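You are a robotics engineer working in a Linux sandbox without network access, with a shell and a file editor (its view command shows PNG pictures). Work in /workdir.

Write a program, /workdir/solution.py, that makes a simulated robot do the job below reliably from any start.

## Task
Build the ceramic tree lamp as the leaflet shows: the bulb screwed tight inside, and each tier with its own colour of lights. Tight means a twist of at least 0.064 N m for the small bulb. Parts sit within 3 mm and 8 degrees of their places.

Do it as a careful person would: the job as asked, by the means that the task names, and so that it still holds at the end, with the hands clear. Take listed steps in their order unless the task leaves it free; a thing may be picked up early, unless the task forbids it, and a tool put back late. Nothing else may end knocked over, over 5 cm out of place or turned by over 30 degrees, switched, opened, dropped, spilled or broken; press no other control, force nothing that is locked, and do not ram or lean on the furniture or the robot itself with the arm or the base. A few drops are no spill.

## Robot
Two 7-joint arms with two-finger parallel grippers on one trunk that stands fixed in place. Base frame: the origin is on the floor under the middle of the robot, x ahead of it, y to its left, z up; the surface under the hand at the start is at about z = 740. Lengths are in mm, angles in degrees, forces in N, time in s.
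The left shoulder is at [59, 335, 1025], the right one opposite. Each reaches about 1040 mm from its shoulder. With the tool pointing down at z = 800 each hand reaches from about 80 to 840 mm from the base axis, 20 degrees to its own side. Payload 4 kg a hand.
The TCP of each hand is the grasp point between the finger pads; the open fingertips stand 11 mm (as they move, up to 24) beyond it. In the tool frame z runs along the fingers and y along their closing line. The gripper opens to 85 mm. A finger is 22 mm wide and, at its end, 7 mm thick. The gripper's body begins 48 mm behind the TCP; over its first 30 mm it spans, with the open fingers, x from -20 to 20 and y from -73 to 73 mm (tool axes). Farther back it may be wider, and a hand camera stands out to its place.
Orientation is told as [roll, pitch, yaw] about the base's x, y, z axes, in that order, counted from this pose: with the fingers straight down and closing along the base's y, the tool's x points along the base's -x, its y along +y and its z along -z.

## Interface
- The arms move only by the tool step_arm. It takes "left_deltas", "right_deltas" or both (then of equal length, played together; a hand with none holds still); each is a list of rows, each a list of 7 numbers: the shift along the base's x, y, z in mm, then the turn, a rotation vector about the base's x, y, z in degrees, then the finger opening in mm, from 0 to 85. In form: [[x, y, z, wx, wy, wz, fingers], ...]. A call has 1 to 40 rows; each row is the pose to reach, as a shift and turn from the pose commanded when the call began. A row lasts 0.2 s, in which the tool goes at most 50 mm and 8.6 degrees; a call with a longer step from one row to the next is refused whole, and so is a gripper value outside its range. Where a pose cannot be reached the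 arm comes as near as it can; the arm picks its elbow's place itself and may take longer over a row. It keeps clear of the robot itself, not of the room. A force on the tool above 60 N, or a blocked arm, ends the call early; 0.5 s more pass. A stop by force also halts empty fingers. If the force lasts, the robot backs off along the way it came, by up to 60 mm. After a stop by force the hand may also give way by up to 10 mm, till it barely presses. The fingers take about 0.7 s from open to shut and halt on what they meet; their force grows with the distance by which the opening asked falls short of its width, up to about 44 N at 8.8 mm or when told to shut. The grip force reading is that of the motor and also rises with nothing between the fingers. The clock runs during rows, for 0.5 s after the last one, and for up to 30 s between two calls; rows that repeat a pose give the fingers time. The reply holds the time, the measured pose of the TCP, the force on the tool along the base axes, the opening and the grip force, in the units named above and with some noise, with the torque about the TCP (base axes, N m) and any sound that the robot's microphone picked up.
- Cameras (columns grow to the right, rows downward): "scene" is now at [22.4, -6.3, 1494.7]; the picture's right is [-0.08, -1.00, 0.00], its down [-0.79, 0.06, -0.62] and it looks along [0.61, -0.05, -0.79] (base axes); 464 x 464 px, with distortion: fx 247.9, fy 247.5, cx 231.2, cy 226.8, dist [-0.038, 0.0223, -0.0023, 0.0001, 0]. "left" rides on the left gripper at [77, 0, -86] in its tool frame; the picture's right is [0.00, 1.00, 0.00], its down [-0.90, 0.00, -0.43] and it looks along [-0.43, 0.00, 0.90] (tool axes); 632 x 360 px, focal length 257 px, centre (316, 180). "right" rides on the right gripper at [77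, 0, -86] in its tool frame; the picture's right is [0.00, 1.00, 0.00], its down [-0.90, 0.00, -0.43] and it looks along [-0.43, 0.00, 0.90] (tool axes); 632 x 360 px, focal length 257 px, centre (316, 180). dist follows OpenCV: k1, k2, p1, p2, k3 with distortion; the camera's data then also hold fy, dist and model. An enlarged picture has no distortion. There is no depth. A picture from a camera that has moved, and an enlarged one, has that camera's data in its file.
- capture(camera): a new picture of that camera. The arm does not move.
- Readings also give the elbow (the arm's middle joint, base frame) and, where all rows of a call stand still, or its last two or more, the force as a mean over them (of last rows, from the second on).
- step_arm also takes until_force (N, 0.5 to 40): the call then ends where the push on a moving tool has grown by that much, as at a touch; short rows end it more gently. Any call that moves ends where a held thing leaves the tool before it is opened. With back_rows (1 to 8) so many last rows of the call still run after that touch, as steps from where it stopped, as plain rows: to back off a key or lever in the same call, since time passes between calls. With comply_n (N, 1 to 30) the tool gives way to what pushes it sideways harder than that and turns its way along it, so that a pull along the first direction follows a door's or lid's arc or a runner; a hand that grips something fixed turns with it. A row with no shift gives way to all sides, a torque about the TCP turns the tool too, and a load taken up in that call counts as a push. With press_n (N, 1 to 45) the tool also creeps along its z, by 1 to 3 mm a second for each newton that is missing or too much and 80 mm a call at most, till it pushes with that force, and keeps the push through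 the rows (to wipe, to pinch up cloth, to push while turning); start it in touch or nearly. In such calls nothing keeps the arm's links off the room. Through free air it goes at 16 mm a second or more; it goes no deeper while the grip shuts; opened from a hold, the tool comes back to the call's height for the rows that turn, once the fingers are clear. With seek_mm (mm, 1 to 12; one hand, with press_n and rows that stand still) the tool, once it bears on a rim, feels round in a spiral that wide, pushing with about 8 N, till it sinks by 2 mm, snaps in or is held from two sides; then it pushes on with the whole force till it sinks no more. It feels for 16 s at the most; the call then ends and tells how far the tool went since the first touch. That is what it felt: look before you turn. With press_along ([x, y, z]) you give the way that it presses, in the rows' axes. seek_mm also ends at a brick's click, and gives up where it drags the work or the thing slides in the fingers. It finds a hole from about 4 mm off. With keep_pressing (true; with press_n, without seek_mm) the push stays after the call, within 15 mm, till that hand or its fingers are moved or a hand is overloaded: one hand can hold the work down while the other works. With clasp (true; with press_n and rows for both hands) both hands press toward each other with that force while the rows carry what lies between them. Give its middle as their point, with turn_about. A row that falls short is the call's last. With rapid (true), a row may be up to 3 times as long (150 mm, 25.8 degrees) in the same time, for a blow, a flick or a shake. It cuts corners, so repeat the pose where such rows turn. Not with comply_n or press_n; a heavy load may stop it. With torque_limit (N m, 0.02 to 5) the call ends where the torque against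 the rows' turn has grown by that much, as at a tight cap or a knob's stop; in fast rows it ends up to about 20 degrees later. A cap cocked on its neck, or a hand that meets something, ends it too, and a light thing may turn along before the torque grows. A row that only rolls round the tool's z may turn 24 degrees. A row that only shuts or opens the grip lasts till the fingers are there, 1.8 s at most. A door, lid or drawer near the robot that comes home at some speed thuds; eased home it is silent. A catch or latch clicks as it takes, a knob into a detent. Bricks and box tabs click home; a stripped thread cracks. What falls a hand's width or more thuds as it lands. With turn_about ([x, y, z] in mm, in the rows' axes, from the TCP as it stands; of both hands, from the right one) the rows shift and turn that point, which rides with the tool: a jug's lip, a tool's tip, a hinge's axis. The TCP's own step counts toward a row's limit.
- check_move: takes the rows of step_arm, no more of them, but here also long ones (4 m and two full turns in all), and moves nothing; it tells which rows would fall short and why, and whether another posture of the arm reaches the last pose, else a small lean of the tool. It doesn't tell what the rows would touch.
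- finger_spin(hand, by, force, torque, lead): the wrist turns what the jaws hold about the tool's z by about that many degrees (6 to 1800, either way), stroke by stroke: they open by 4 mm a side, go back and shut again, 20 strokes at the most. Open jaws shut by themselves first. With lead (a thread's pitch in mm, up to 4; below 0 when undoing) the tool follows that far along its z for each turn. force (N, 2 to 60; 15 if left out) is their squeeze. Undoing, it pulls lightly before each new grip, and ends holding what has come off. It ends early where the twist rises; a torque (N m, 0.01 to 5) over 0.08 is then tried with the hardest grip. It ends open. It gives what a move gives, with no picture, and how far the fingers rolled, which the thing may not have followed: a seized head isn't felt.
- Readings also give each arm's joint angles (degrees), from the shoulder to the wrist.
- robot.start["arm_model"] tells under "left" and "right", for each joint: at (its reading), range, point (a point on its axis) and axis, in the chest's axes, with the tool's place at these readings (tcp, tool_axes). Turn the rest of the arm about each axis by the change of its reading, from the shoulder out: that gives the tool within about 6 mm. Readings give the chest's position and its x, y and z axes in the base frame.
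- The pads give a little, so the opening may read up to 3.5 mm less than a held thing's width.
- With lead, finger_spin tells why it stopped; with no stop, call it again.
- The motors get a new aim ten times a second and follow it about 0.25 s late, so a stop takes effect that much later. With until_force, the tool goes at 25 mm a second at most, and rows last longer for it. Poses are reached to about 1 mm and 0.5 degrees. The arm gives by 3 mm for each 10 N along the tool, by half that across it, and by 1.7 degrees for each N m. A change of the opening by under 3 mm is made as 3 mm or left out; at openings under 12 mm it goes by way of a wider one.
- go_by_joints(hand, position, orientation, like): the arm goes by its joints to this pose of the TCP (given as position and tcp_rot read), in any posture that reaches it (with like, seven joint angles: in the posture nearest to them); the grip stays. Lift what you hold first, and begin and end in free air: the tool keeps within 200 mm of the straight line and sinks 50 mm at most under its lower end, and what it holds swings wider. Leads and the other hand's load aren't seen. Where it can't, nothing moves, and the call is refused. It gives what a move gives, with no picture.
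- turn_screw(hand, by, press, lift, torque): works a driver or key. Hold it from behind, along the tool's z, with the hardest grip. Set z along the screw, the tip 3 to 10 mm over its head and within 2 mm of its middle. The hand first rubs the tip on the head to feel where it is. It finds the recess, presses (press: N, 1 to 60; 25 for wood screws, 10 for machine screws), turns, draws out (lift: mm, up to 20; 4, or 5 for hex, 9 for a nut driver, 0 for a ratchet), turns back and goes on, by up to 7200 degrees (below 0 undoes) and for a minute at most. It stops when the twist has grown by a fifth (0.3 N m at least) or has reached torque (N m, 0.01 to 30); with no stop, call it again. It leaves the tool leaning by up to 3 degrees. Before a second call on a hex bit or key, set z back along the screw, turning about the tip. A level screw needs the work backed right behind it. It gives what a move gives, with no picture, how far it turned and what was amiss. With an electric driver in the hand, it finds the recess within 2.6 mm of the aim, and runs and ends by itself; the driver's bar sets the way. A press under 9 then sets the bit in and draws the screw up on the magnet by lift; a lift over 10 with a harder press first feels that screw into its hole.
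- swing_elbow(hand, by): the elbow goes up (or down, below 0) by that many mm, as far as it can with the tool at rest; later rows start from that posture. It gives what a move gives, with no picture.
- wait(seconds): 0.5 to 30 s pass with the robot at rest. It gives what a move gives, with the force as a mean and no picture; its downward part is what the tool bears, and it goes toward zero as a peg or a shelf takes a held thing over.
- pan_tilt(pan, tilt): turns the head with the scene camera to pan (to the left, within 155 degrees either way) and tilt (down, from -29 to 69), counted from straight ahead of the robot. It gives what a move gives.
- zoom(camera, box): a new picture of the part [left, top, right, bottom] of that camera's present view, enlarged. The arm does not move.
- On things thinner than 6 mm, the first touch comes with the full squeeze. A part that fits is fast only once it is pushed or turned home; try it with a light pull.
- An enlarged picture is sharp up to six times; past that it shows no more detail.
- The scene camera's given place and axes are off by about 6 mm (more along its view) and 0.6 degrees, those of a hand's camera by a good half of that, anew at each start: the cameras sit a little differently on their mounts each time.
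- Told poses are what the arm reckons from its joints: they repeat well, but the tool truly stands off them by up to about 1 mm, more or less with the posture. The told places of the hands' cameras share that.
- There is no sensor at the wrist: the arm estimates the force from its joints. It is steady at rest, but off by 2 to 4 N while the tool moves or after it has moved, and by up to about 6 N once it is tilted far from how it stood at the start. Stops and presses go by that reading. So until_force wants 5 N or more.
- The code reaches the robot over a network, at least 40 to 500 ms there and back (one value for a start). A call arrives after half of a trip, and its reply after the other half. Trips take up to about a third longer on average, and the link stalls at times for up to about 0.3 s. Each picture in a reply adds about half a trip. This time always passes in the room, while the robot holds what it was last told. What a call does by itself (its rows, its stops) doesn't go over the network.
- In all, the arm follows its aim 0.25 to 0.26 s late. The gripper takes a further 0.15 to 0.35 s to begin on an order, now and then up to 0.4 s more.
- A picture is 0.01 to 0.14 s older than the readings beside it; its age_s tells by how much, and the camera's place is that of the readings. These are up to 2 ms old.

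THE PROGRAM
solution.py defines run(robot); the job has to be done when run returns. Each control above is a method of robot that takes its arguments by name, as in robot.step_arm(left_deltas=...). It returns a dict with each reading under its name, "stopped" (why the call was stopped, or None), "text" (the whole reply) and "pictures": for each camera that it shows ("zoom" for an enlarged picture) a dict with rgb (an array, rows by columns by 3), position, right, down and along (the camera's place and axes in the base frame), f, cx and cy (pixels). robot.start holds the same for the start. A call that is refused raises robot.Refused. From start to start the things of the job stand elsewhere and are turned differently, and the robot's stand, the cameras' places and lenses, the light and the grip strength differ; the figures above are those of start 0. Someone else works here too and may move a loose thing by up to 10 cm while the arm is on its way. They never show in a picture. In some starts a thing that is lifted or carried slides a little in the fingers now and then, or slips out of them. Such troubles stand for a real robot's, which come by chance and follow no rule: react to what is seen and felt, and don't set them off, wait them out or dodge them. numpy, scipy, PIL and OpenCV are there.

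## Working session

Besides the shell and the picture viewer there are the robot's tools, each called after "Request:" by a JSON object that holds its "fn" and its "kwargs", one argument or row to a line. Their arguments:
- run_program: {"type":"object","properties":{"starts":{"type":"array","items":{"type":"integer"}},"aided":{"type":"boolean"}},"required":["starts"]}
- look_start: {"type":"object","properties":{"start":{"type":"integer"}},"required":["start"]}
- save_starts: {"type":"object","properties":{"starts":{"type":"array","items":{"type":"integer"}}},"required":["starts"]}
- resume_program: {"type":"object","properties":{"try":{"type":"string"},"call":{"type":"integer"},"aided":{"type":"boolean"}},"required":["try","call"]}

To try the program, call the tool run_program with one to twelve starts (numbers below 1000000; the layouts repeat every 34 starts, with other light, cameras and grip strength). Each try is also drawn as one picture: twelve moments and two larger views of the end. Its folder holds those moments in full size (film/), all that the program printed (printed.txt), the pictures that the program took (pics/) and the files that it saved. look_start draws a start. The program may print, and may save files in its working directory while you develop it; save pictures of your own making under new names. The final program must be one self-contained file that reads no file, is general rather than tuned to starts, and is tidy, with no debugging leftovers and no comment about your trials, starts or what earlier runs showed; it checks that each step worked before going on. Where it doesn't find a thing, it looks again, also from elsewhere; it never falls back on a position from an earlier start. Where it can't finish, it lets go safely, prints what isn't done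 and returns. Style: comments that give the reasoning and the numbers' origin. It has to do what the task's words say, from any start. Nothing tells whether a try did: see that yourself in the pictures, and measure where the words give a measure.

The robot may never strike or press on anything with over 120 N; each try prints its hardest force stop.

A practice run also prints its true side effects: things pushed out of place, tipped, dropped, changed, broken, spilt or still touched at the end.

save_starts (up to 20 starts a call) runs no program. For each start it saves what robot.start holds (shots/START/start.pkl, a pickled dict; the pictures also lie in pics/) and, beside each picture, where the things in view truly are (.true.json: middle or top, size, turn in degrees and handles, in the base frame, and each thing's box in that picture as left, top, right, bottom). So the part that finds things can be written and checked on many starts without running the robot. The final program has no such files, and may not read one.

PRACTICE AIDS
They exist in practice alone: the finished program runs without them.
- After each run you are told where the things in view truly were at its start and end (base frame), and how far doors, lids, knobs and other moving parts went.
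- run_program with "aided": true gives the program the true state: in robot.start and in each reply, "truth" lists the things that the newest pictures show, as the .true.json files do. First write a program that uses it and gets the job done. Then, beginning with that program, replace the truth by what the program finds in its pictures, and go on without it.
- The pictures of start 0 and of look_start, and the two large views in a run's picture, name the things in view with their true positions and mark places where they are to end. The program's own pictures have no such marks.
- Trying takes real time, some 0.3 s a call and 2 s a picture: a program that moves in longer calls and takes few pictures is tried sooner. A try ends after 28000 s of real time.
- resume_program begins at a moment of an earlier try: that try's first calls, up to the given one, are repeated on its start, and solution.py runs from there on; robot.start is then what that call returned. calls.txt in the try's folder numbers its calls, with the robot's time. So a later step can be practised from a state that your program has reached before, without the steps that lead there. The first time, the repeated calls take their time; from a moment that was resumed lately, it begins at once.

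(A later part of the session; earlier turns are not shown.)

View /workdir/runs/058_start482/film.png

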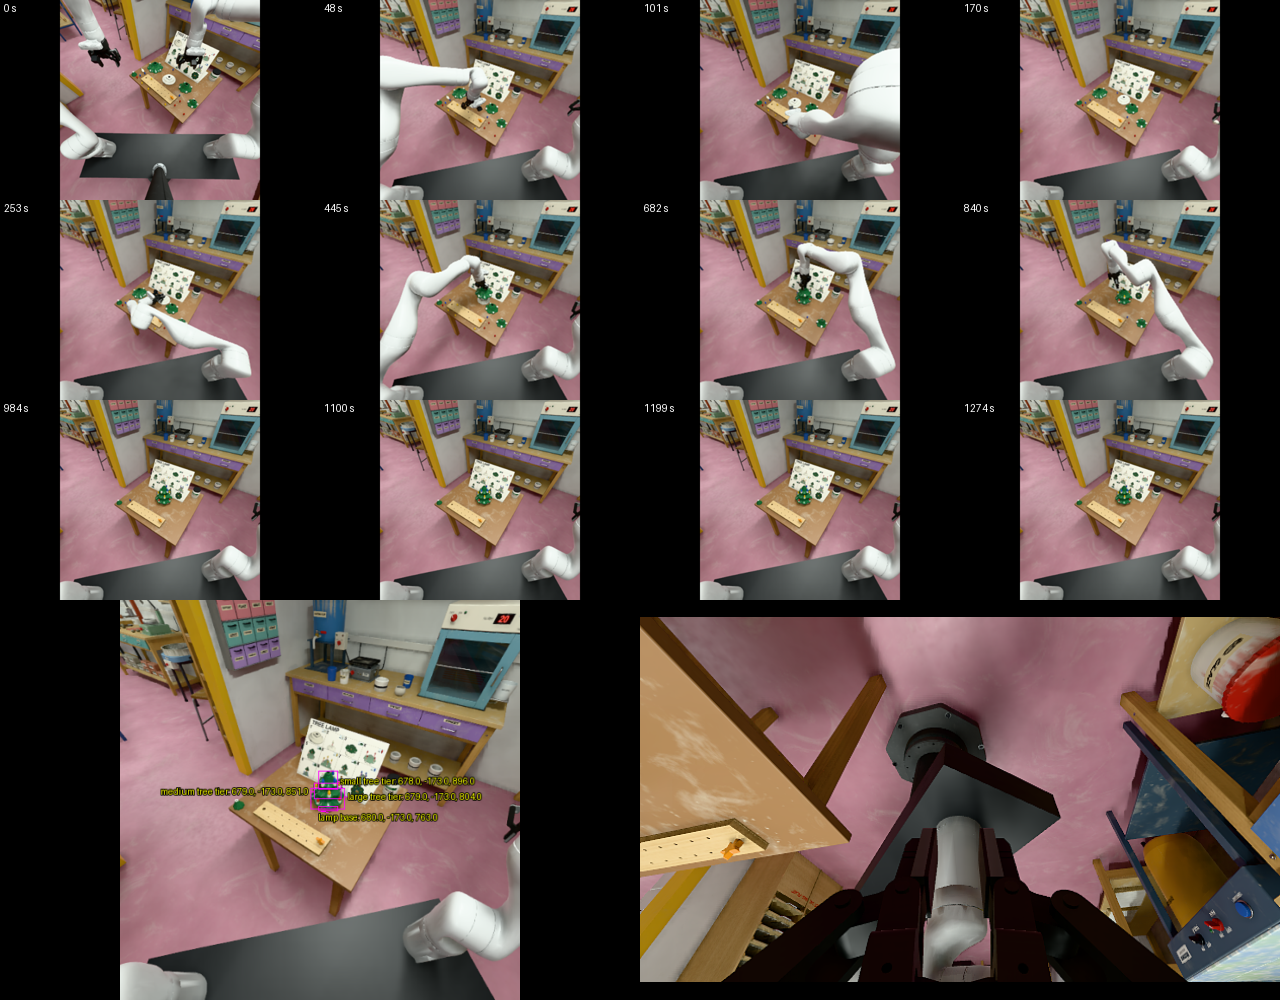

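```bash
cd /workdir; cat dev/src/h_plan.py dev/src/i_hands.py
```

```text
# ---------------------------------------------------------------- choosing grips and views

Plan = collections.namedtuple('Plan', 'cost arm thing grasp width spread')
# Where a part is to go: any of the poses, coming straight down by `rise`.  A part with a stem or a thread
# enters a dark hole, the mouth: (its height above the seated part's foot, its bore).  It may be let go `short` of the seat.
Seat = collections.namedtuple('Seat', 'poses rise mouth short', defaults=(26.0, None, 0.0))
LEANS = (0, 4, -4, 8, -8, 16, -16, 24, -24, 32, -32, 40, 48, 56)
# The fingers come down this much wider than the part, each with its cost; the last only on what has fallen already.
SPREADS = ((16.0, 0), (8.0, 1.5), (5.0, 4))
RELEASE = 9.0                       # they let go by opening this much


def upright_at(places, yaw=0.0, sides=24):
    return [standing(place, yaw + 360 * side / sides) for place in places for side in range(sides)]


def grasps(thing, lean):
    """The hand's poses that hold the part with this lean, each with the width held and a cost for being
    shallower or less sure than the best.  Where room or reach is short, the hand can roll round a lying
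    light or bulb, and take the bulb at either end of its glass, by its thread, or from end to end.
    A lying star can only be taken by its two side points."""
    pose, shape = thing.pose, thing.shape
    if thing.lying:
        along = bearing(pose.R[:, 2])
        holds = {'star': [(40.4, 40.0, 0)],
                 'bulb': [(shape.grip, shape.width, 0), (26, shape.width, 3), (49, shape.width, 4), (5, 12.6, 4)]}
        ways = [(tool_pose(pose(height * UP), along + turn, lean, roll), width, cost + abs(roll) / 6)
                for roll in ((0,) if thing.kind == 'star' else (0, -15, 15)) for turn in (0, 180)
                for height, width, cost in holds.get(thing.kind, [(shape.grip, shape.width, 0)])]
        if thing.kind == 'bulb':
            ways += [(tool_pose(thing.middle + aside * heading(along + 90), along + turn, lean), shape.height, 3 + abs(aside) / 3)
                     for turn in (90, 270) for aside in (0, -5, 5)]
    else:
        ways = [(pose * tool_pose(shape.grip * UP, 360 * side / shape.sides, lean), shape.width, 0)
                for side in range(shape.sides)]
    for (hand, width, cost), depth in itertools.product(ways, shape.depths):
        yield hand.shifted(hand.R[:, 2] * (depth - fingertips(width))), width, cost + (shape.depths[0] - depth) / 3


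def pinches(thing, lean):
    """Like grasps, for a lying light and at any angle to it: the closing pads turn it, or take it by its ends.
    A corner of each pad comes down to 2.5 over the ground, in line with the light's thick part."""
    point, along = thing.pose(17 * UP), bearing(thing.pose.R[:, 2])
    for skew in range(0, 360, 15):
        R = tool_pose(point, along + skew, lean).R
        low, high = np.sort((thing.skin - point) @ R[:, 1])[[0, -1]]
        corner = np.array([-8 * np.sign(lean) * (abs(lean) > 10), -(low + high) / 2, fingertips(high - low + 8)])
        yield Frame(point - 4.1 * UP - R @ corner, R), high - low, abs(wrap(skew, 180)) / 45


def lift(thing, grasp):
    """The first move with a part.  A fallen light may lie under a tier's edge, so it is drawn out the way the fingers came."""
    return 30 * (-grasp.R[:, 2] if thing.kind in LIGHTS and thing.lying else UP)


def strain(arm, poses, opening, points, leeway=0.0):
    """0 where the arm has ample reach and room in all these poses, more where either gets short, and
    infinite past the limits.  Those are drawn tight for plans, and have some leeway for what is found there."""
    slack = min(arm.slack(pose) for pose in poses)
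    if slack < -2 - 2 * leeway:
        return math.inf
    gap = math.inf
    for pose in poses:
        gap = min(gap, clearance(pose, opening, points, 6), forearm_gap(arm, pose, points) - 15)
        if gap < 0.7 - 0.6 * leeway:
            return math.inf
    return max(0, 12 - slack) / 6 + (6 - gap) / 2 + 4 * (slack < 1) + 4 * (gap < 1.5)


def in_sight(eye, targets, points):
    """Whether none of the points lies on the lines of sight to the targets, but for their last 12."""
    for target in np.atleast_2d(targets):
        way = unit(eye - target)
        along = points @ way - target @ way
        between = (along > 12) & (along < norm(eye - target))
        if (np.linalg.norm(points[between] - target - along[between, None] * way, axis=1) < 5).any():
            return False
    return True


def placing_cost(arm, kind, place, width, goal, seat, points, leeway=0.0):
    """The cost of setting a part down at the goal with the hand at `place`."""
    _, lean, roll = attitude(place)
    if abs(roll) > 20 or abs(lean) > 85:
        return math.inf
    end = place.shifted(seat.short * UP)
    poses = [end, place.shifted(seat.rise * UP), end.shifted(-STANDOFF * place.R[:, 2])]
    cost = strain(arm, poses, width + RELEASE, points, leeway) + abs(lean) / 16
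    if cost < math.inf and kind in LIGHTS:
        cost += 2 * (not in_sight(arm.camera(poses[1]).p, goal.p + STEM * UP, points))
        cost += arm.slack(poses[1].shifted(35 * UP)) < 0                # it can't come in over the tree
    return cost + 2 * (kind in ('star', *LIGHTS) and 12 < lean < 50)     # the part would hide its own stem


def plan_move(arms, fee, thing, seat, points, limit=math.inf, known=None, holds=grasps):
    """The cheapest way under the limit, or None, for one hand to take the part and set it into the
    seat.  fee(arm, pose) is an added cost at either end; `known` keeps the costs of placing between calls."""
    best, around = Plan(limit, *[None] * 5), np.vstack([points, thing.skin])
    known = {} if known is None else known
    for lean, arm in itertools.product(LEANS, arms):
        for grasp, width, cost in holds(thing, lean):
            cost += fee(arm, grasp) + abs(lean) / 16 + abs(wrap(attitude(grasp)[0] - arm.outward(grasp.p))) / 300
            if cost >= best.cost:
                continue
            back = -STANDOFF * grasp.R[:, 2]
            poses = [grasp, grasp.shifted(back / 2), grasp.shifted(back), grasp.shifted(lift(thing, grasp))]
            tight, spread = math.inf, None
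            for wider, risk in SPREADS[:2 + thing.lying]:
                if risk < tight and (total := risk + strain(arm, poses, width + wider, points)) < tight:
                    tight, spread = total, wider
            cost += tight
            if cost >= best.cost or clearance(grasp, width + 5, around, 1) < 1:
                continue
            hand = thing.pose.inverse() * grasp
            for goal in seat.poses:
                place = goal * hand
                key = (arm.side, *np.round(place.p), *np.round(place.R[:, 0], 1))
                if key not in known:
                    known[key] = fee(arm, place) + placing_cost(arm, thing.kind, place, width, goal, seat, points)
                if cost + known[key] < best.cost:
                    best = Plan(cost + known[key], arm, thing, grasp, width, spread)
    return best if best.arm else None


def vantages(arm, targets, points, distance):
    """Poses from which the hand's camera sees the targets from above, the best first."""
    middle = np.mean(targets, axis=0)
    turn = attitude(arm.aim)[0]
    options = []
    for swing, lean, far, high in itertools.product(range(-150, 180, 30), (8, 22, 36), (1, 1.3, 1.7), (0.3, 0.55)):
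        R = tool_pose(middle, turn + swing, lean).R
        pose = Frame(middle - R @ CAMERA(far * distance * unit(np.array([0, -high, 1.0]))), R)
        steep = angle_between(arm.camera(pose).p - middle, UP)
        options.append((abs(swing) / 90 + 4 * far + max(0, steep - 15) / 8 + norm(pose.p - arm.aim.p) / 300, pose))
    for _, pose in sorted(options, key=lambda option: option[0]):
        if is_free(arm, pose, points, 16):
            camera = arm.camera(pose)
            seen = camera.inverse()(targets)
            if np.all(np.abs(seen[:, :2] / seen[:, 2:]) < (1.15, 0.66)) and in_sight(camera.p, targets, points):
                yield pose


def peeps(arm, targets, points):
    """Poses near the present one, and turned alike, from which the camera sees the targets past the load."""
    axes = about('z', attitude(arm.aim)[0])
    fingers = skin_of(box_corners(hand_boxes(round(arm.opening))[:8]), 4)
    screen = np.vstack([arm.load.pose(arm.load.shape.skin), fingers])
    for shift in sorted(itertools.product((0, -20, 20, -40, 40, -80), (0, -35, 35, -55, 55, -90, 90), (0, 20, 40)), key=norm)[1:]:
        pose = arm.aim.shifted(axes @ shift)
        seen = arm.camera(pose).inverse()(targets)
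        if (np.all(np.abs(seen[:, :2] / seen[:, 2:]) < (1.1, 0.62)) and is_free(arm, pose, points, 12, -4)
                and in_sight(arm.camera(pose).p, targets, np.vstack([points, pose(screen)]))):
            yield pose

# ---------------------------------------------------------------- taking parts

class Taker(Bench):
    def __init__(self, robot):
        super().__init__(robot)
        self.failures = []                  # (arm, pose) where taking or placing has failed in the present step

    def fee(self, arm, pose):
        """Changing arms and calibrating a camera take time; what failed is likely to fail again."""
        alike = sum(arm is other and norm(pose.p - failed.p) < 15 and norm(pose.R - failed.R) < 0.7
                    for other, failed in self.failures)
        return 0.35 * (arm is not self.busy) + 0.75 * (arm.white is None) + 2 * alike

    def nearest_arm(self, place):
        return max(self.arms, key=lambda arm: arm.slack(tool_pose(place, arm.outward(place))) + 15 * (arm is self.busy))

    def look_at(self, arm, targets, frame=None, distance=170.0, skip=0):
        """Goes where the targets are in view and takes a picture that shows the points `frame`."""
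        if arm.white is None:
            self.calibrate(arm)
        for pose in itertools.islice(vantages(arm, targets, self.obstacles(), distance), 3 * skip, 3 * skip + 4):
            try:
                self.travel(arm, pose)
            except NoWay:
                continue
            arm.rest()
            return arm.look(targets if frame is None else frame)
        raise NoWay(f'the {arm.side} hand finds no place to look from')

    def refit(self, view, thing):
        """Corrects a loose part's pose by a picture.  Tells whether the part was seen well enough."""
        if thing.aslant:
            thing.pose, count = fit_by_holes([view], thing, np.eye(3), np.array([3.0, 3, 3, 4, 4, 4]))
            self.last_refit = count  #D
            return count >= min(2, len(thing.shape.holes))
        mask = self.mask_for(view, thing.shape.colour, thing)
        fitted, overlap = fit_on_level(view, mask, thing)
        if 0.2 < overlap < 0.75 and thing.kind in ('star', *LIGHTS):        # it may have fallen, or lie otherwise
            other, better = identify(view, mask, view.project(fitted.middle), [thing.kind], self.tray.pose)
            if other.lying and better > max(0.78, overlap + 0.1) and view.shows(other.skin).all():
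                fitted, overlap = other, better
        seen = overlap > 0.55 and view.shows(fitted.middle)
        exact = fit_exactly(view, fitted if seen else thing, 10)
        self.last_refit = (overlap, exact is not None)  #D
        pose = exact or (fitted.pose if seen and thing.kind in ('star', *LIGHTS) else None)
        thing.pose = pose or thing.pose
        return pose is not None

    def measure(self, arm, thing):
        """Looks at the part's neighbours, then closely at the part.  Any of them may have been moved."""
        arm.rest()
        view = arm.look()
        for other in self.loose:
            if other.kind in LIGHTS and norm(other.middle - thing.middle) < 120:
                self.refit(view, other)
        rec('wide', arm, view, self, self.loose)  #D
        if not self.failures[:-1] and any(norm(other.middle - thing.middle) < 70 + other.shape.radius
                                          for colour in ('green', *LIGHTS) for other in self.strangers(view, colour, STOCK)):
            raise Trouble(f'something has been moved near the {thing}')
        view = arm.look(thing.surroundings)
        before = thing.pose  #D
        if not self.refit(view, thing):
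            rec('unseen', arm, view, self, [thing], self.last_refit)  #D
            self.loose.remove(thing)
            raise Trouble(f'the {thing} is not where it was')
        if not thing.lying and abs(thing.pose.p[2] + STEM - TRAY_TOP) < 1:
            thing.pose = on_the_rim(view, thing) or thing.pose
        rec('close', arm, view, self, [thing], self.last_refit, thing.pose.p - before.p, wrap(thing.pose.yaw - before.yaw))  #D

    def find_tier(self, arm, lost):
        """Looks down from several sides for a tier that has slipped out.  Returns its pose, or None."""
        top, views = lost.pose((lost.shape.height + 15) * UP), []
        for pose in vantages(arm, top + circle(50, count=4), self.obstacles(), 170):
            if all(angle_between(arm.camera(pose).p - top, view.camera.p - top) > 16 for view in views):
                with contextlib.suppress(NoWay):
                    self.travel(arm, pose)
                    arm.rest()
                    views.append(arm.look(lost.pose.p + circle(lost.shape.radius + 60)))
                    whites, greens = ([self.mask_for(view, colour) for view in views] for colour in ('shaded white', 'green'))
                    found = fit_tier_in_space(views, whites, greens, lost.kind, lost.pose.p)
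                    rec('space', arm, views[-1], self, [Thing(lost.kind, found)] if found else [], lost.pose.p, found and (found.p, found.tilt))  #D
                    if found or len(views) == 6:
                        return found
        return None

    def at_hand(self, kind):
        """The loose parts of a kind.  If none is known, a hand looks from above
        where the head can't see: first behind the lamp, then all round."""
        middle = self.tree[0].pose.p if self.tree else self.centre
        for far, way in itertools.product((140, 280), (0, 60, -60, 120, -120, 180)):
            spot = middle + far * heading(bearing(middle) + way)
            on_table = np.all(self.table[:, :2] @ spot[:2] + self.table[:, 2] < 40)
            if on_table and all(thing.kind != kind for thing in self.loose):
                with contextlib.suppress(NoWay):
                    view = self.look_at(self.nearest_arm(spot + 100 * UP), [spot], spot + circle(160), distance=250)
                    self.discover(view)
                    rec('search', self.busy, view, self, self.loose, len(self.loose))  #D
        things = [thing for thing in self.loose if thing.kind == kind]
        if not things:
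            raise Trouble(f'no {Thing(kind, None)} is in sight')
        return things

    def take(self, plan):
        """Goes to the part, measures it, takes it and lifts it."""
        arm, thing = plan.arm, plan.thing
        hand = thing.pose.inverse() * plan.grasp
        say('take', thing, arm.side, plan.cost, np.array(attitude(plan.grasp)), plan.grasp.p, plan.width, plan.spread)  #D
        if arm.white is None:
            self.calibrate(arm)
        self.failures.append((arm, plan.grasp))
        arm.grip = min(85.0, plan.width + plan.spread)
        self.travel(arm, plan.grasp.shifted(-STANDOFF * plan.grasp.R[:, 2]))
        self.measure(arm, thing)
        grasp = thing.pose * hand
        back = -grasp.R[:, 2]
        if norm(grasp.p - plan.grasp.p) > 12 or norm(grasp.R - plan.grasp.R) > 0.3 or strain(
                arm, [grasp, grasp.shifted(20 * back)], arm.grip, self.obstacles(thing), leeway=1) == math.inf:
            raise NoWay(f'the grip on the {thing} has to be chosen anew')
        arm.follow(arm.line(grasp.shifted(0.8 * STANDOFF * back), 10))
        if arm.step(arm.line(grasp.shifted(8 * back), 5) + [grasp.shifted(k * back) for k in (5, 2.5, 0)], until_force=10):
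            say(txt(self))  #D
            arm.back_off()
            raise Trouble(f'the fingers met something on their way to the {thing}')
        arm.fingers(0.0)
        pinched = thing.kind in LIGHTS and thing.lying
        if not (thing.shape.width if pinched else plan.width) - 4 < arm.opening < plan.width + 4:
            say(txt(self))  #D
            arm.fingers(min(85.0, plan.width + plan.spread))
            arm.back_off()
            raise Trouble(f'the fingers did not close on the {thing}')
        self.failures.pop()
        self.loose.remove(thing)
        if thing.kind == 'star' and not thing.lying:            # the pads turn its faces to lie on them
            thing.pose = standing(thing.pose.p, arm.pose.yaw)
        if pinched and arm.opening < thing.shape.width + 4:
            skew = wrap(attitude(arm.pose)[0] - bearing(thing.pose.R[:, 2]), 180)
            thing.pose = nudged(thing, np.eye(3), np.array([0, 0, 0, 0, 0, skew]))
        arm.load = Thing(thing.kind, arm.pose.inverse() * thing.pose)
        self.check_load(arm, carried=False)
        arm.follow(arm.line(arm.aim.shifted(lift(thing, grasp)), 8))

    def check_load(self, arm, carried, also=()):
        """Measures how the part sits in the fingers, in a picture that also shows the points given.
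        One picture can't tell a shift ahead from a slide downward: a part that still stands on
        the table can only be off ahead, and one that has been carried may have slid, before or after it was turned."""
        arm.rest()
        arm.check_grip()
        held, axes = arm.held, about('z', attitude(arm.pose)[0])
        view = arm.look(np.vstack([held.surroundings, *also]))
        if not carried:
            arm.lift_axes = arm.pose.R.T @ axes
        if held.shape.holes is not None:
            spread = (0.3, 0.3, 1.5, 0.3, 2, 0.5) if carried else (1.5, 2, 0.1, 0.3, 0.5, 2)
            pose, fit = fit_by_holes([view], held, axes, np.array(spread))
        else:
            shifts = [(0, 0), (-1.2, 1.2), (-14, 1.5)] if carried else [(-9, 9), (-2.1, 2.1), (0, 0)]
            ahead = 12 * carried
            aside = ahead * (held.kind in LIGHTS)       # a light tapers, so it can also lean towards a pad
            ranges, lifted = shifts + [(-aside, aside), (-ahead, ahead), (0, 0)], arm.pose.R @ arm.lift_axes
            ways = [axes, lifted] if angle_between(lifted[:, 2], UP) > 20 else [axes]
            pose, fit = max((fit_by_edges(view, held, way, ranges) for way in ways), key=lambda fitted: fitted[1])
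        rec('hover' if carried else 'gripped', arm, view, self, [Thing(held.kind, pose)], fit, axes.T @ (pose.p - held.pose.p), axes.T @ Rotation.from_matrix(pose.R @ held.pose.R.T).as_rotvec(degrees=True), arm.opening)  #D
        if fit > 0.45:
            arm.load.pose = arm.pose.inverse() * pose
        return view
```

```bash
cd /workdir; cat dev/src/g_bench.py; grep -n -E "== step|TROUBLE|Trying|take|^ *[0-9]+ put" runs/058_start482/log.txt | sed -n 1,75p | cut -c1-130
```

```text
# ---------------------------------------------------------------- the bench: what is where

HEAD_HEIGHT = 1495.0                # of the scene camera, from the task
COLOURS = ('green', 'white', *LIGHTS)


class Bench:
    """The robot at its table, and what it knows of the things there."""

    def __init__(self, robot):
        self.link = Link(robot)
        self.arms = [Arm(self.link, side) for side in ('left', 'right')]
        self.busy = None                    # the arm that is out over the table
        self.head_fix, self.head_white = Frame(), white_of(robot.start['pictures']['scene']['rgb'])
        self.centre = None                  # rough middle of the parts
        self.tray = self.leaflet = self.wood = None
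        self.colours = None                 # of the lights, for each tier from the bottom up
        self.table = None                   # the sides of the area that is surely table
        self.backdrop = np.zeros((0, 3))    # points of the leaflet and of what stands behind it
        self.hazard = np.zeros((0, 3))      # points round the lamp while a lost tier may be leaning on it
        self.loose, self.tree = [], []

    @property
    def holder(self):
        """The arm that holds a part, or None."""
        return next((arm for arm in self.arms if arm.load), None)

    def obstacles(self, *without):
        skins = [thing.skin for thing in (self.tray, *self.loose, *self.tree) if thing not in without]
        return np.vstack([self.backdrop, self.hazard, *skins])

    # ---- moving

    def parking(self, arm):
        """Beside the table and out of the head's sight."""
        way = bearing(self.centre) + 50 * arm.sign
        return tool_pose(arm.shoulder + 310 * heading(way) - 15 * UP, way, -20)

    def park(self):
        arm, self.busy = self.busy, None
        if arm:
            try:
                arm.follow(route(arm, self.parking(arm), self.obstacles()))
            except Trouble:
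                self.busy = arm
                raise
            arm.straighten()

    def travel(self, arm, goal):
        """Only one arm is over the table at a time, so they never meet."""
        if self.busy is not arm:
            self.park()
            self.busy = arm
        arm.follow(route(arm, goal, self.obstacles()))
        arm.raise_elbow()

    # ---- the head's view

    def overview(self):
        """One large picture of the table, put together from nine enlarged ones, 330 wide each."""
        self.park()
        whole = View(self.link.call('capture', camera='scene')['pictures']['scene'])
        middle, side = whole.project(self.centre + 50 * UP), int(330 * whole.scale(self.centre))
        tiles = []
        for offset in itertools.product((0, -1, 1), repeat=2):
            corner = np.round(middle + (np.array(offset) - 0.5) * side).astype(int)
            box = [int(v) for v in (*(corner - 2), *(corner + side + 2))]
            tiles.append(self.link.call('zoom', camera='scene', box=box)['pictures']['zoom'])
        first, width = tiles[0], len(tiles[0]['rgb'])
        margin = int(0.9 * width)
        blank = np.zeros((width + 2 * margin, width + 2 * margin, 3), np.uint8)
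        large = View(dict(first, rgb=blank, cx=first['cx'] + margin, cy=first['cy'] + margin),
                     self.head_fix, self.head_white)
        for tile in map(View, tiles[::-1]):
            ratio = large.f / tile.f
            cv2.warpAffine(tile.rgb, np.c_[ratio * np.eye(2), large.middle - ratio * tile.middle],
                           tuple(large.size), large.rgb, borderMode=cv2.BORDER_TRANSPARENT)
        return large

    def head_look(self, points):
        """A picture by the head, enlarged to these points."""
        self.park()
        uv = View(self.link.call('capture', camera='scene')['pictures']['scene'], self.head_fix).project(points)
        box = [int(v) for v in (*(uv.min(0) - 8), *(uv.max(0) + 8))]
        return View(self.link.call('zoom', camera='scene', box=box)['pictures']['zoom'], self.head_fix, self.head_white)

    def clear_the_view(self):
        """Finds the table by the green parts, and takes the arms out of the way."""
        picture = self.link.robot.start['pictures']['scene']
        for pan in (0, -50, 50, None):
            view = View(picture, white=self.head_white)
            r, g, b = view.channels
            green = view.at_height(np.argwhere((g > 1.45 * r) & (g > 1.15 * b) & (g > 25))[:, ::-1], TABLE + 25)
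            green = green[np.hypot(*green[:, :2].T) < 1000]     # what is farther is out of reach
            if len(green) > 30:
                break
            if pan is None:
                raise Trouble('no green parts are in sight')
            self.link.call('pan_tilt', pan=pan, tilt=45)
            picture = self.link.call('capture', camera='scene')['pictures']['scene']
        self.centre = green.mean(0)
        for arm in self.arms:
            arm.unwind(TABLE + 340)
            arm.go(self.parking(arm))
            arm.straighten()

    def take_stock(self, aside):
        """Finds all things, with the head turned to the table or by `aside` past it, and calibrates the cameras."""
        self.link.call('pan_tilt', pan=bearing(self.centre) + aside,
                       tilt=math.degrees(math.atan2(HEAD_HEIGHT - TABLE - 60, norm(self.centre[:2]))))
        self.head_fix = Frame()
        view = self.overview()
        self.take_in(view)
        self.calibrate(min(self.arms, key=lambda arm: abs(norm(arm.shoulder - self.tray.pose.p) - 500)))
        self.calibrate_head(view)
        self.take_in(view)
        feet = np.vstack([self.leaflet[:2], *self.tray.pieces, *(thing.pose.p for thing in self.loose)])
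        self.table = ConvexHull(feet[:, :2]).equations

    def take_in(self, view):
        """Takes all things from the head's picture."""
        tray, sheet = find_tray(view, self.centre), find_leaflet(view)
        if tray is None or sheet is None:
            raise Trouble('the tray or the leaflet is not in sight')
        self.tray = Thing('tray', tray)
        self.wood = view.tint(plane_grid(tray, 36, 3)) / view.white      # a colour card for the hands' cameras
        self.colours = read_colours(view, sheet)
        if self.colours is None:
            raise Trouble('the leaflet cannot be read')
        rear = standing(sheet[:2].mean(0), bearing(sheet[1] - sheet[0]))
        self.leaflet = np.vstack([sheet, sheet[:2] + 300 * rear.R[:, 1]])    # it stands like a tent
        # Jars stand behind the leaflet's line, partly hidden: that whole end of the table is kept clear of.
        self.backdrop = np.vstack([skin_of([np.vstack([sheet, sheet + 10 * rear.R[:, 1]])], 12),
                                   rear(skin_of([block(-380, 380, 50, 200, 0, 130)], 20))])
        self.loose = []
        self.survey(view)

    def calibrate_head(self, view):
        """The head's camera may be 20 off at the table; the tray, as the hand measured it, sets it right."""
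        rough = find_tray(view, self.centre)
        holes = [(find_hole(view, standing(rough(hole)), TRAY_HOLE, 5), self.tray.pose(hole)) for hole in TRAY_HOLES]
        seen, true = np.array([pair for pair in holes if pair[0] is not None]).transpose(1, 0, 2)
        uv = view.project(seen)

        def misses(x):
            view.camera = view.told * Frame(x[:3], turned(x[3:]))
            return np.r_[(view.project(true) - uv).ravel() / 0.4, x / (5, 5, 8, 0.6, 0.6, 0.6)]

        x = least_squares(misses, np.zeros(6)).x
        self.head_fix = Frame(x[:3], turned(x[3:]))
        view.camera = view.told * self.head_fix

    def mask_for(self, view, colour, thing=None):
        """The colour's mask, unknown where the leaflet, other known parts of that
        colour, or parts in front of the thing may be what the picture shows."""
        mask = view.mask(colour)
        if colour == 'green':           # glints and the white sockets belong to the green parts
            closed = cv2.morphologyEx(np.uint8(mask == 1), cv2.MORPH_CLOSE, np.ones((5, 5), np.uint8))
            mask[(filled(closed) > 0) & (mask == 0)] = 1
        view.paint(mask, [self.leaflet], UNKNOWN, wider=0.01 * view.f)
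        for other in (*self.loose, *self.tree):
            if other is thing or (other.middle - view.camera.p) @ view.camera.R[:, 2] < 40:
                continue
            alike = other.shape.colour == colour or (colour == 'white' and other.shape.colour == 'green')
            if alike or (thing and norm(other.middle - view.camera.p) < norm(thing.middle - view.camera.p)):
                cover = np.zeros_like(mask)
                view.paint(cover, other.pieces, 1, wider=3 * alike * view.scale(other.middle))
                mask[(cover > 0) & (alike | (mask == 0))] = UNKNOWN
        return mask

    def is_gone(self, view, thing):
        """Whether the picture plainly shows that the thing is not where it was."""
        outline = np.zeros_like(view.hidden)
        view.paint(outline, thing.pieces, 1)
        if not outline.any() or view.shows(thing.skin).mean() < 0.6:
            return False
        seen = self.mask_for(view, thing.shape.colour, thing)[outline > 0]
        return np.mean(seen == 0) > 0.7

    def strangers(self, view, colour, kinds):
        """The parts that explain those patches of a colour which no known part does, the best fits first."""
        mask, found = self.mask_for(view, colour), []
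        for blob in blobs(np.uint8(mask == 1), 20):
            middle = view.at_height(blob.mean(0), TABLE + 20)
            area = len(blob) / view.scale(middle) ** 2
            x, y, _ = self.tray.pose.inverse()(middle)
            if {'green': 700, 'white': 350}.get(colour, 70) < area < 25000 and abs(x) < 450 and -200 < y < 380:
                fitting = [kind for kind in kinds if SHAPES[kind].colour == colour
                           and 0.3 < area / (SHAPES[kind].radius * SHAPES[kind].height) < 7]
                alone = np.where(mask == UNKNOWN, mask, 0)
                alone[blob[:, 1], blob[:, 0]] = 1
                thing, overlap = identify(view, alone, blob.mean(0), fitting, self.tray.pose)
                if overlap > 0.55 and view.shows(thing.skin).mean() > 0.7:
                    found.append((overlap, thing))
        return [thing for _, thing in sorted(found, key=lambda fit: -fit[0])]

    def discover(self, view):
        """Adds the missing parts that a picture shows."""
        for colour in COLOURS:
            for thing in self.strangers(view, colour, [kind for kind in STOCK if self.missing(kind)]):
                inside = (thing.kind in TIERS and self.tree         # no tier can stand level within the base's rim
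                          and norm(thing.pose.p - self.tree[0].pose.p) < 45 + thing.shape.radius)
                if self.missing(thing.kind) and not inside:
                    if thing.shape.holes is not None or thing.kind in ('base', 'bulb'):
                        thing.pose = fit_exactly(view, thing, 15) or thing.pose
                    self.loose.append(thing)
        if not any(map(self.missing, TIERS)):
            self.hazard = np.zeros((0, 3))

    def survey(self, view):
        """Lists the loose parts anew.  Those that don't show stay as they were, unless their place is plainly
        empty.  So do those that have fallen, which from this one side may look as if they stood."""
        known = self.loose
        self.loose = [thing for thing in known if thing.aslant or thing.pose.p[2] > TRAY_TOP + 14
                      or thing.lying and not self.is_gone(view, thing)]
        self.discover(view)
        for thing in known:
            found = any(other.kind == thing.kind and norm(other.middle - thing.middle) < 20 for other in self.loose)
            if self.missing(thing.kind) and not found and not self.is_gone(view, thing):
                self.loose.append(thing)
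        rec('over', None, view, self, self.loose + self.tree, len(self.loose))  #D

    def missing(self, kind):
        """How many parts of this kind are not accounted for."""
        loads = [self.holder.load] if self.holder else []
        return STOCK[kind] - sum(thing.kind == kind for thing in (*self.loose, *self.tree, *loads))

    # ---- the hands' cameras

    def calibration_poses(self, arm):
        """Seven poses from which the hand sees the tray, as unlike as can be.  The first shows the most of it."""
        def holes_seen(pose):
            seen = arm.camera(pose).inverse()(holes)
            return np.all(np.abs(seen[:, :2] / seen[:, 2:] + (0, 0.2)) < (1.05, 0.38), axis=1).sum()

        holes, points, out = self.tray.pose(TRAY_HOLES), self.obstacles(), arm.outward(self.tray.pose.p)
        poses = [arm.pose_to_see(self.tray.pose((x, 0, 0)), distance, out + turn, lean) for distance in (200, 150, 250)
                 for lean in (15, 0, 35, -20) for turn in range(-120, 121, 30) for x in (0, -60, 60)]
        poses = [pose for pose in poses if holes_seen(pose) >= 7 and is_free(arm, pose, points, 25, slack=5)]
        chosen = sorted(poses, key=holes_seen, reverse=True)[:1]
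        while 0 < len(chosen) < 7:
            chosen.append(max(poses, key=lambda pose: min(
                norm(pose.R - other.R) + norm(pose.R[:, 2] - other.R[:, 2]) + norm(pose.p - other.p) / 200 for other in chosen)))
        return chosen[:1] + sorted(chosen[1:], key=lambda pose: wrap(attitude(pose)[0] - out))

    def calibrate(self, arm):
        """Finds where the hand's camera truly sits and how the arm sags, by looking at the tray's holes from several sides."""
        rough, white, sightings = self.tray.pose, None, []
        for pose in self.calibration_poses(arm):
            try:
                self.travel(arm, pose)
            except NoWay:
                continue
            arm.rest()
            view = arm.look(rough(TRAY_HOLES * 1.2))
            seen, holes = find_pattern(view, rough, 170, TRAY_HOLE, TRAY_HOLES,
                                       lambda trial: 1 - norm(trial.p - rough.p) / 20 - norm(trial.R - rough.R) * 5)
            if len(holes) >= 4 and norm(seen.p - rough.p) < 40:
                sightings += [(view, number, view.project(hole)) for number, hole in holes.items()]
                if white is None:
                    rough, white = seen, view.tint(plane_grid(seen, 36, 3)) / self.wood
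        if len({view for view, _, _ in sightings}) < 3:
            raise Trouble(f'the {arm.side} camera could not be calibrated')

        def misses(x):
            fix, tray = Frame(x[:3], turned(x[3:6])), standing(rough.p + x[6:9], rough.yaw + x[9])
            for view, _, _ in sightings:
                view.camera = view.told * fix
            off = [(view.project(tray(TRAY_HOLES[k])) - uv) / view.scale(tray.p) for view, k, uv in sightings]
            return np.r_[np.ravel(off) / 0.5, x[:6] / (3, 3, 5, 0.4, 0.4, 0.4), (tray.p[2] - TRAY_TOP) / 0.7]

        x = least_squares(misses, np.zeros(10), loss='soft_l1').x
        sag = (rough.p[2] + x[8] - TRAY_TOP) * UP       # where the tray seems high, the arm is lower than it reckons
        self.tray.pose = standing(rough.p + x[6:9] - sag, rough.yaw + x[9])
        arm.fix, arm.white = Frame(x[:3], turned(x[3:6])), white
        arm.sag, arm.aim = arm.sag + sag, arm.aim.shifted(-sag)
        print('calibration', arm.side, x.round(2), (self.tray.pose.p + sag).round(2), len(sightings), np.std(misses(x)[:-7]) * 0.5)  #D

2:   29 == step base after call 9
7:   73 == step base after call 42
10:  126 == step bulb after call 69
11:  126 take bulb right 7.65 [29.6 32.0 -0.0] [758.0 167.7 769.9] 21.60 16.00
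15:  145 put bulb [654.2 -81.2 777.0] [120.0 -58.0 -0.0]
20:Trying again: the hole for the bulb is not where it was.
21:  158 TROUBLE ([644.2 -64.4 889.7] 22.10)
23:  170 put bulb [676.7 -66.9 750.9] [300.0 32.0 0.0]
27:  199 == step bulb after call 124
29:  211 == step bulb after call 128
30:  211 take bulb right 7.27 [120.0 -16.0 -0.0] [656.4 -31.7 770.6] 21.60 16.00
34:  233 put bulb [679.6 -175.3 777.0] [300.1 73.8 -0.0]
39:  260 == step large after call 152
51:  414 == step large after call 171
54:  422 == step large after call 177
55:  422 take large tier left 4.43 [319.9 24.0 -0.0] [812.4 56.6 813.3] 40 16.00
59:  439 put large tier [680.0 -173.7 774.0] [310.6 24.2 -0.2]
63:  459 == step red after call 199
64:  459 take red light right 1.50 [30.0 0.0 -0.0] [379.7 -118.2 780.2] 12.40 16.00
68:  487 put red light [626.6 -219.1 783.0] [29.8 -0.2 0.3]
73:  506 == step red after call 224
74:  506 take red light right 0.80 [30.0 0.0 -0.0] [416.3 -161.8 780.2] 12.40 16.00
78:  520 put red light [634.1 -120.4 783.0] [329.9 -0.3 0.2]
83:  538 == step red after call 247
84:  538 take red light right 1.62 [30.0 -4.0 -0.0] [306.3 -180.9 780.1] 12.40 16.00
88:  553 put red light [725.3 -226.6 783.0] [120.0 -4.3 0.2]
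93:  572 == step red after call 270
95:  572 take red light left 0.71 [345.0 0.0 -0.0] [669.7 217.1 778.2] 12.40 16.00
99:  599 put red light [492.3 -10.8 747.0] [344.8 0.1 0.1]
103:  614 take red light right 2.39 [30.0 -4.0 -0.0] [493.7 -10.3 788.6] 12.40 16.00
107:  638 put red light [732.8 -127.9 783.0] [240.3 -4.2 0.1]
112:  660 == step medium after call 317
114:  663 == step medium after call 320
115:  663 take medium tier right 0.11 [46.3 0.0 -0.0] [563.1 -226.1 811.8] 31 16.00
119:  679 put medium tier [680.0 -173.7 822.0] [40.5 -0.2 -0.0]
123:  696 == step yellow after call 342
124:  696 take yellow light right 1.00 [360.0 0.0 -0.0] [386.4 -42.8 780.2] 12.40 16.00
128:  714 put yellow light [627.4 -169.8 831.3] [359.8 -0.3 0.2]
133:  731 == step yellow after call 365
134:  731 take yellow light right 1.08 [345.0 0.0 -0.0] [537.3 102.3 780.2] 12.40 16.00
138:  746 put yellow light [675.3 -225.6 831.3] [269.9 -0.3 0.2]
143:  767 == step yellow after call 389
144:  767 take yellow light right 1.68 [30.0 4.0 -0.0] [643.4 79.3 788.6] 12.40 16.00
148:  786 put yellow light [731.1 -177.6 831.3] [359.9 3.6 0.1]
153:  804 == step yellow after call 413
154:  804 take yellow light right 2.75 [345.0 8.0 -0.0] [598.9 165.0 780.0] 12.40 16.00
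158:  820 put yellow light [683.1 -121.8 831.3] [269.7 7.6 0.1]
163:  838 == step small after call 436
166:  840 == step small after call 439
167:  840 take small tier right 0.10 [339.9 0.0 -0.0] [402.7 -265.6 810.5] 20 16.00
171:  853 put small tier [679.7 -172.8 868.0] [310.3 -0.4 -0.0]
175:  871 == step blue after call 460
176:  871 take blue light right 1.55 [330.0 0.0 -0.0] [470.2 -161.9 778.2] 12.40 16.00
180:  888 put blue light [702.4 -199.7 877.2] [314.9 0.1 -0.0]
185:  907 == step blue after call 483
186:  907 take blue light right 5.19 [195.0 -24.0 -0.0] [687.6 189.7 776.5] 12.40 16.00
190:  934 put blue light [651.7 -195.4 877.2] [224.8 -23.8 0.0]
195:  961 == step blue after call 510
196:  961 take blue light right 5.31 [240.0 -24.0 -0.0] [721.0 142.8 776.5] 12.40 16.00
199:Trying again: the grip on the blue light has to be chosen anew.
200:  970 TROUBLE ([711.8 126.7 818.0] 27.90)
201:  970 == step blue after call 514
202:Trying again: no hand can bring the blue light to its place.
203:  970 TROUBLE ([711.8 126.7 818.0] 27.90)
205:  984 == step blue after call 526
207:  994 == step blue after call 530
208:  994 take blue light right 5.88 [195.0 -24.0 -0.0] [716.0 147.2 776.5] 12.40 16.00
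212: 1018 put blue light [656.0 -144.7 877.2] [119.9 -23.8 -0.2]
217: 1038 == step blue after call 556
218:Trying again: no hand can bring the blue light to its place.
219: 1038 TROUBLE ([640.0 -122.2 956.1] 21.60)
221: 1053 == step blue after call 568
224: 1063 == step blue after call 572
225:Trying again: no hand can bring the blue light to its place.
226: 1063 TROUBLE ([648.1 -118.7 988.5] 21.60)
```

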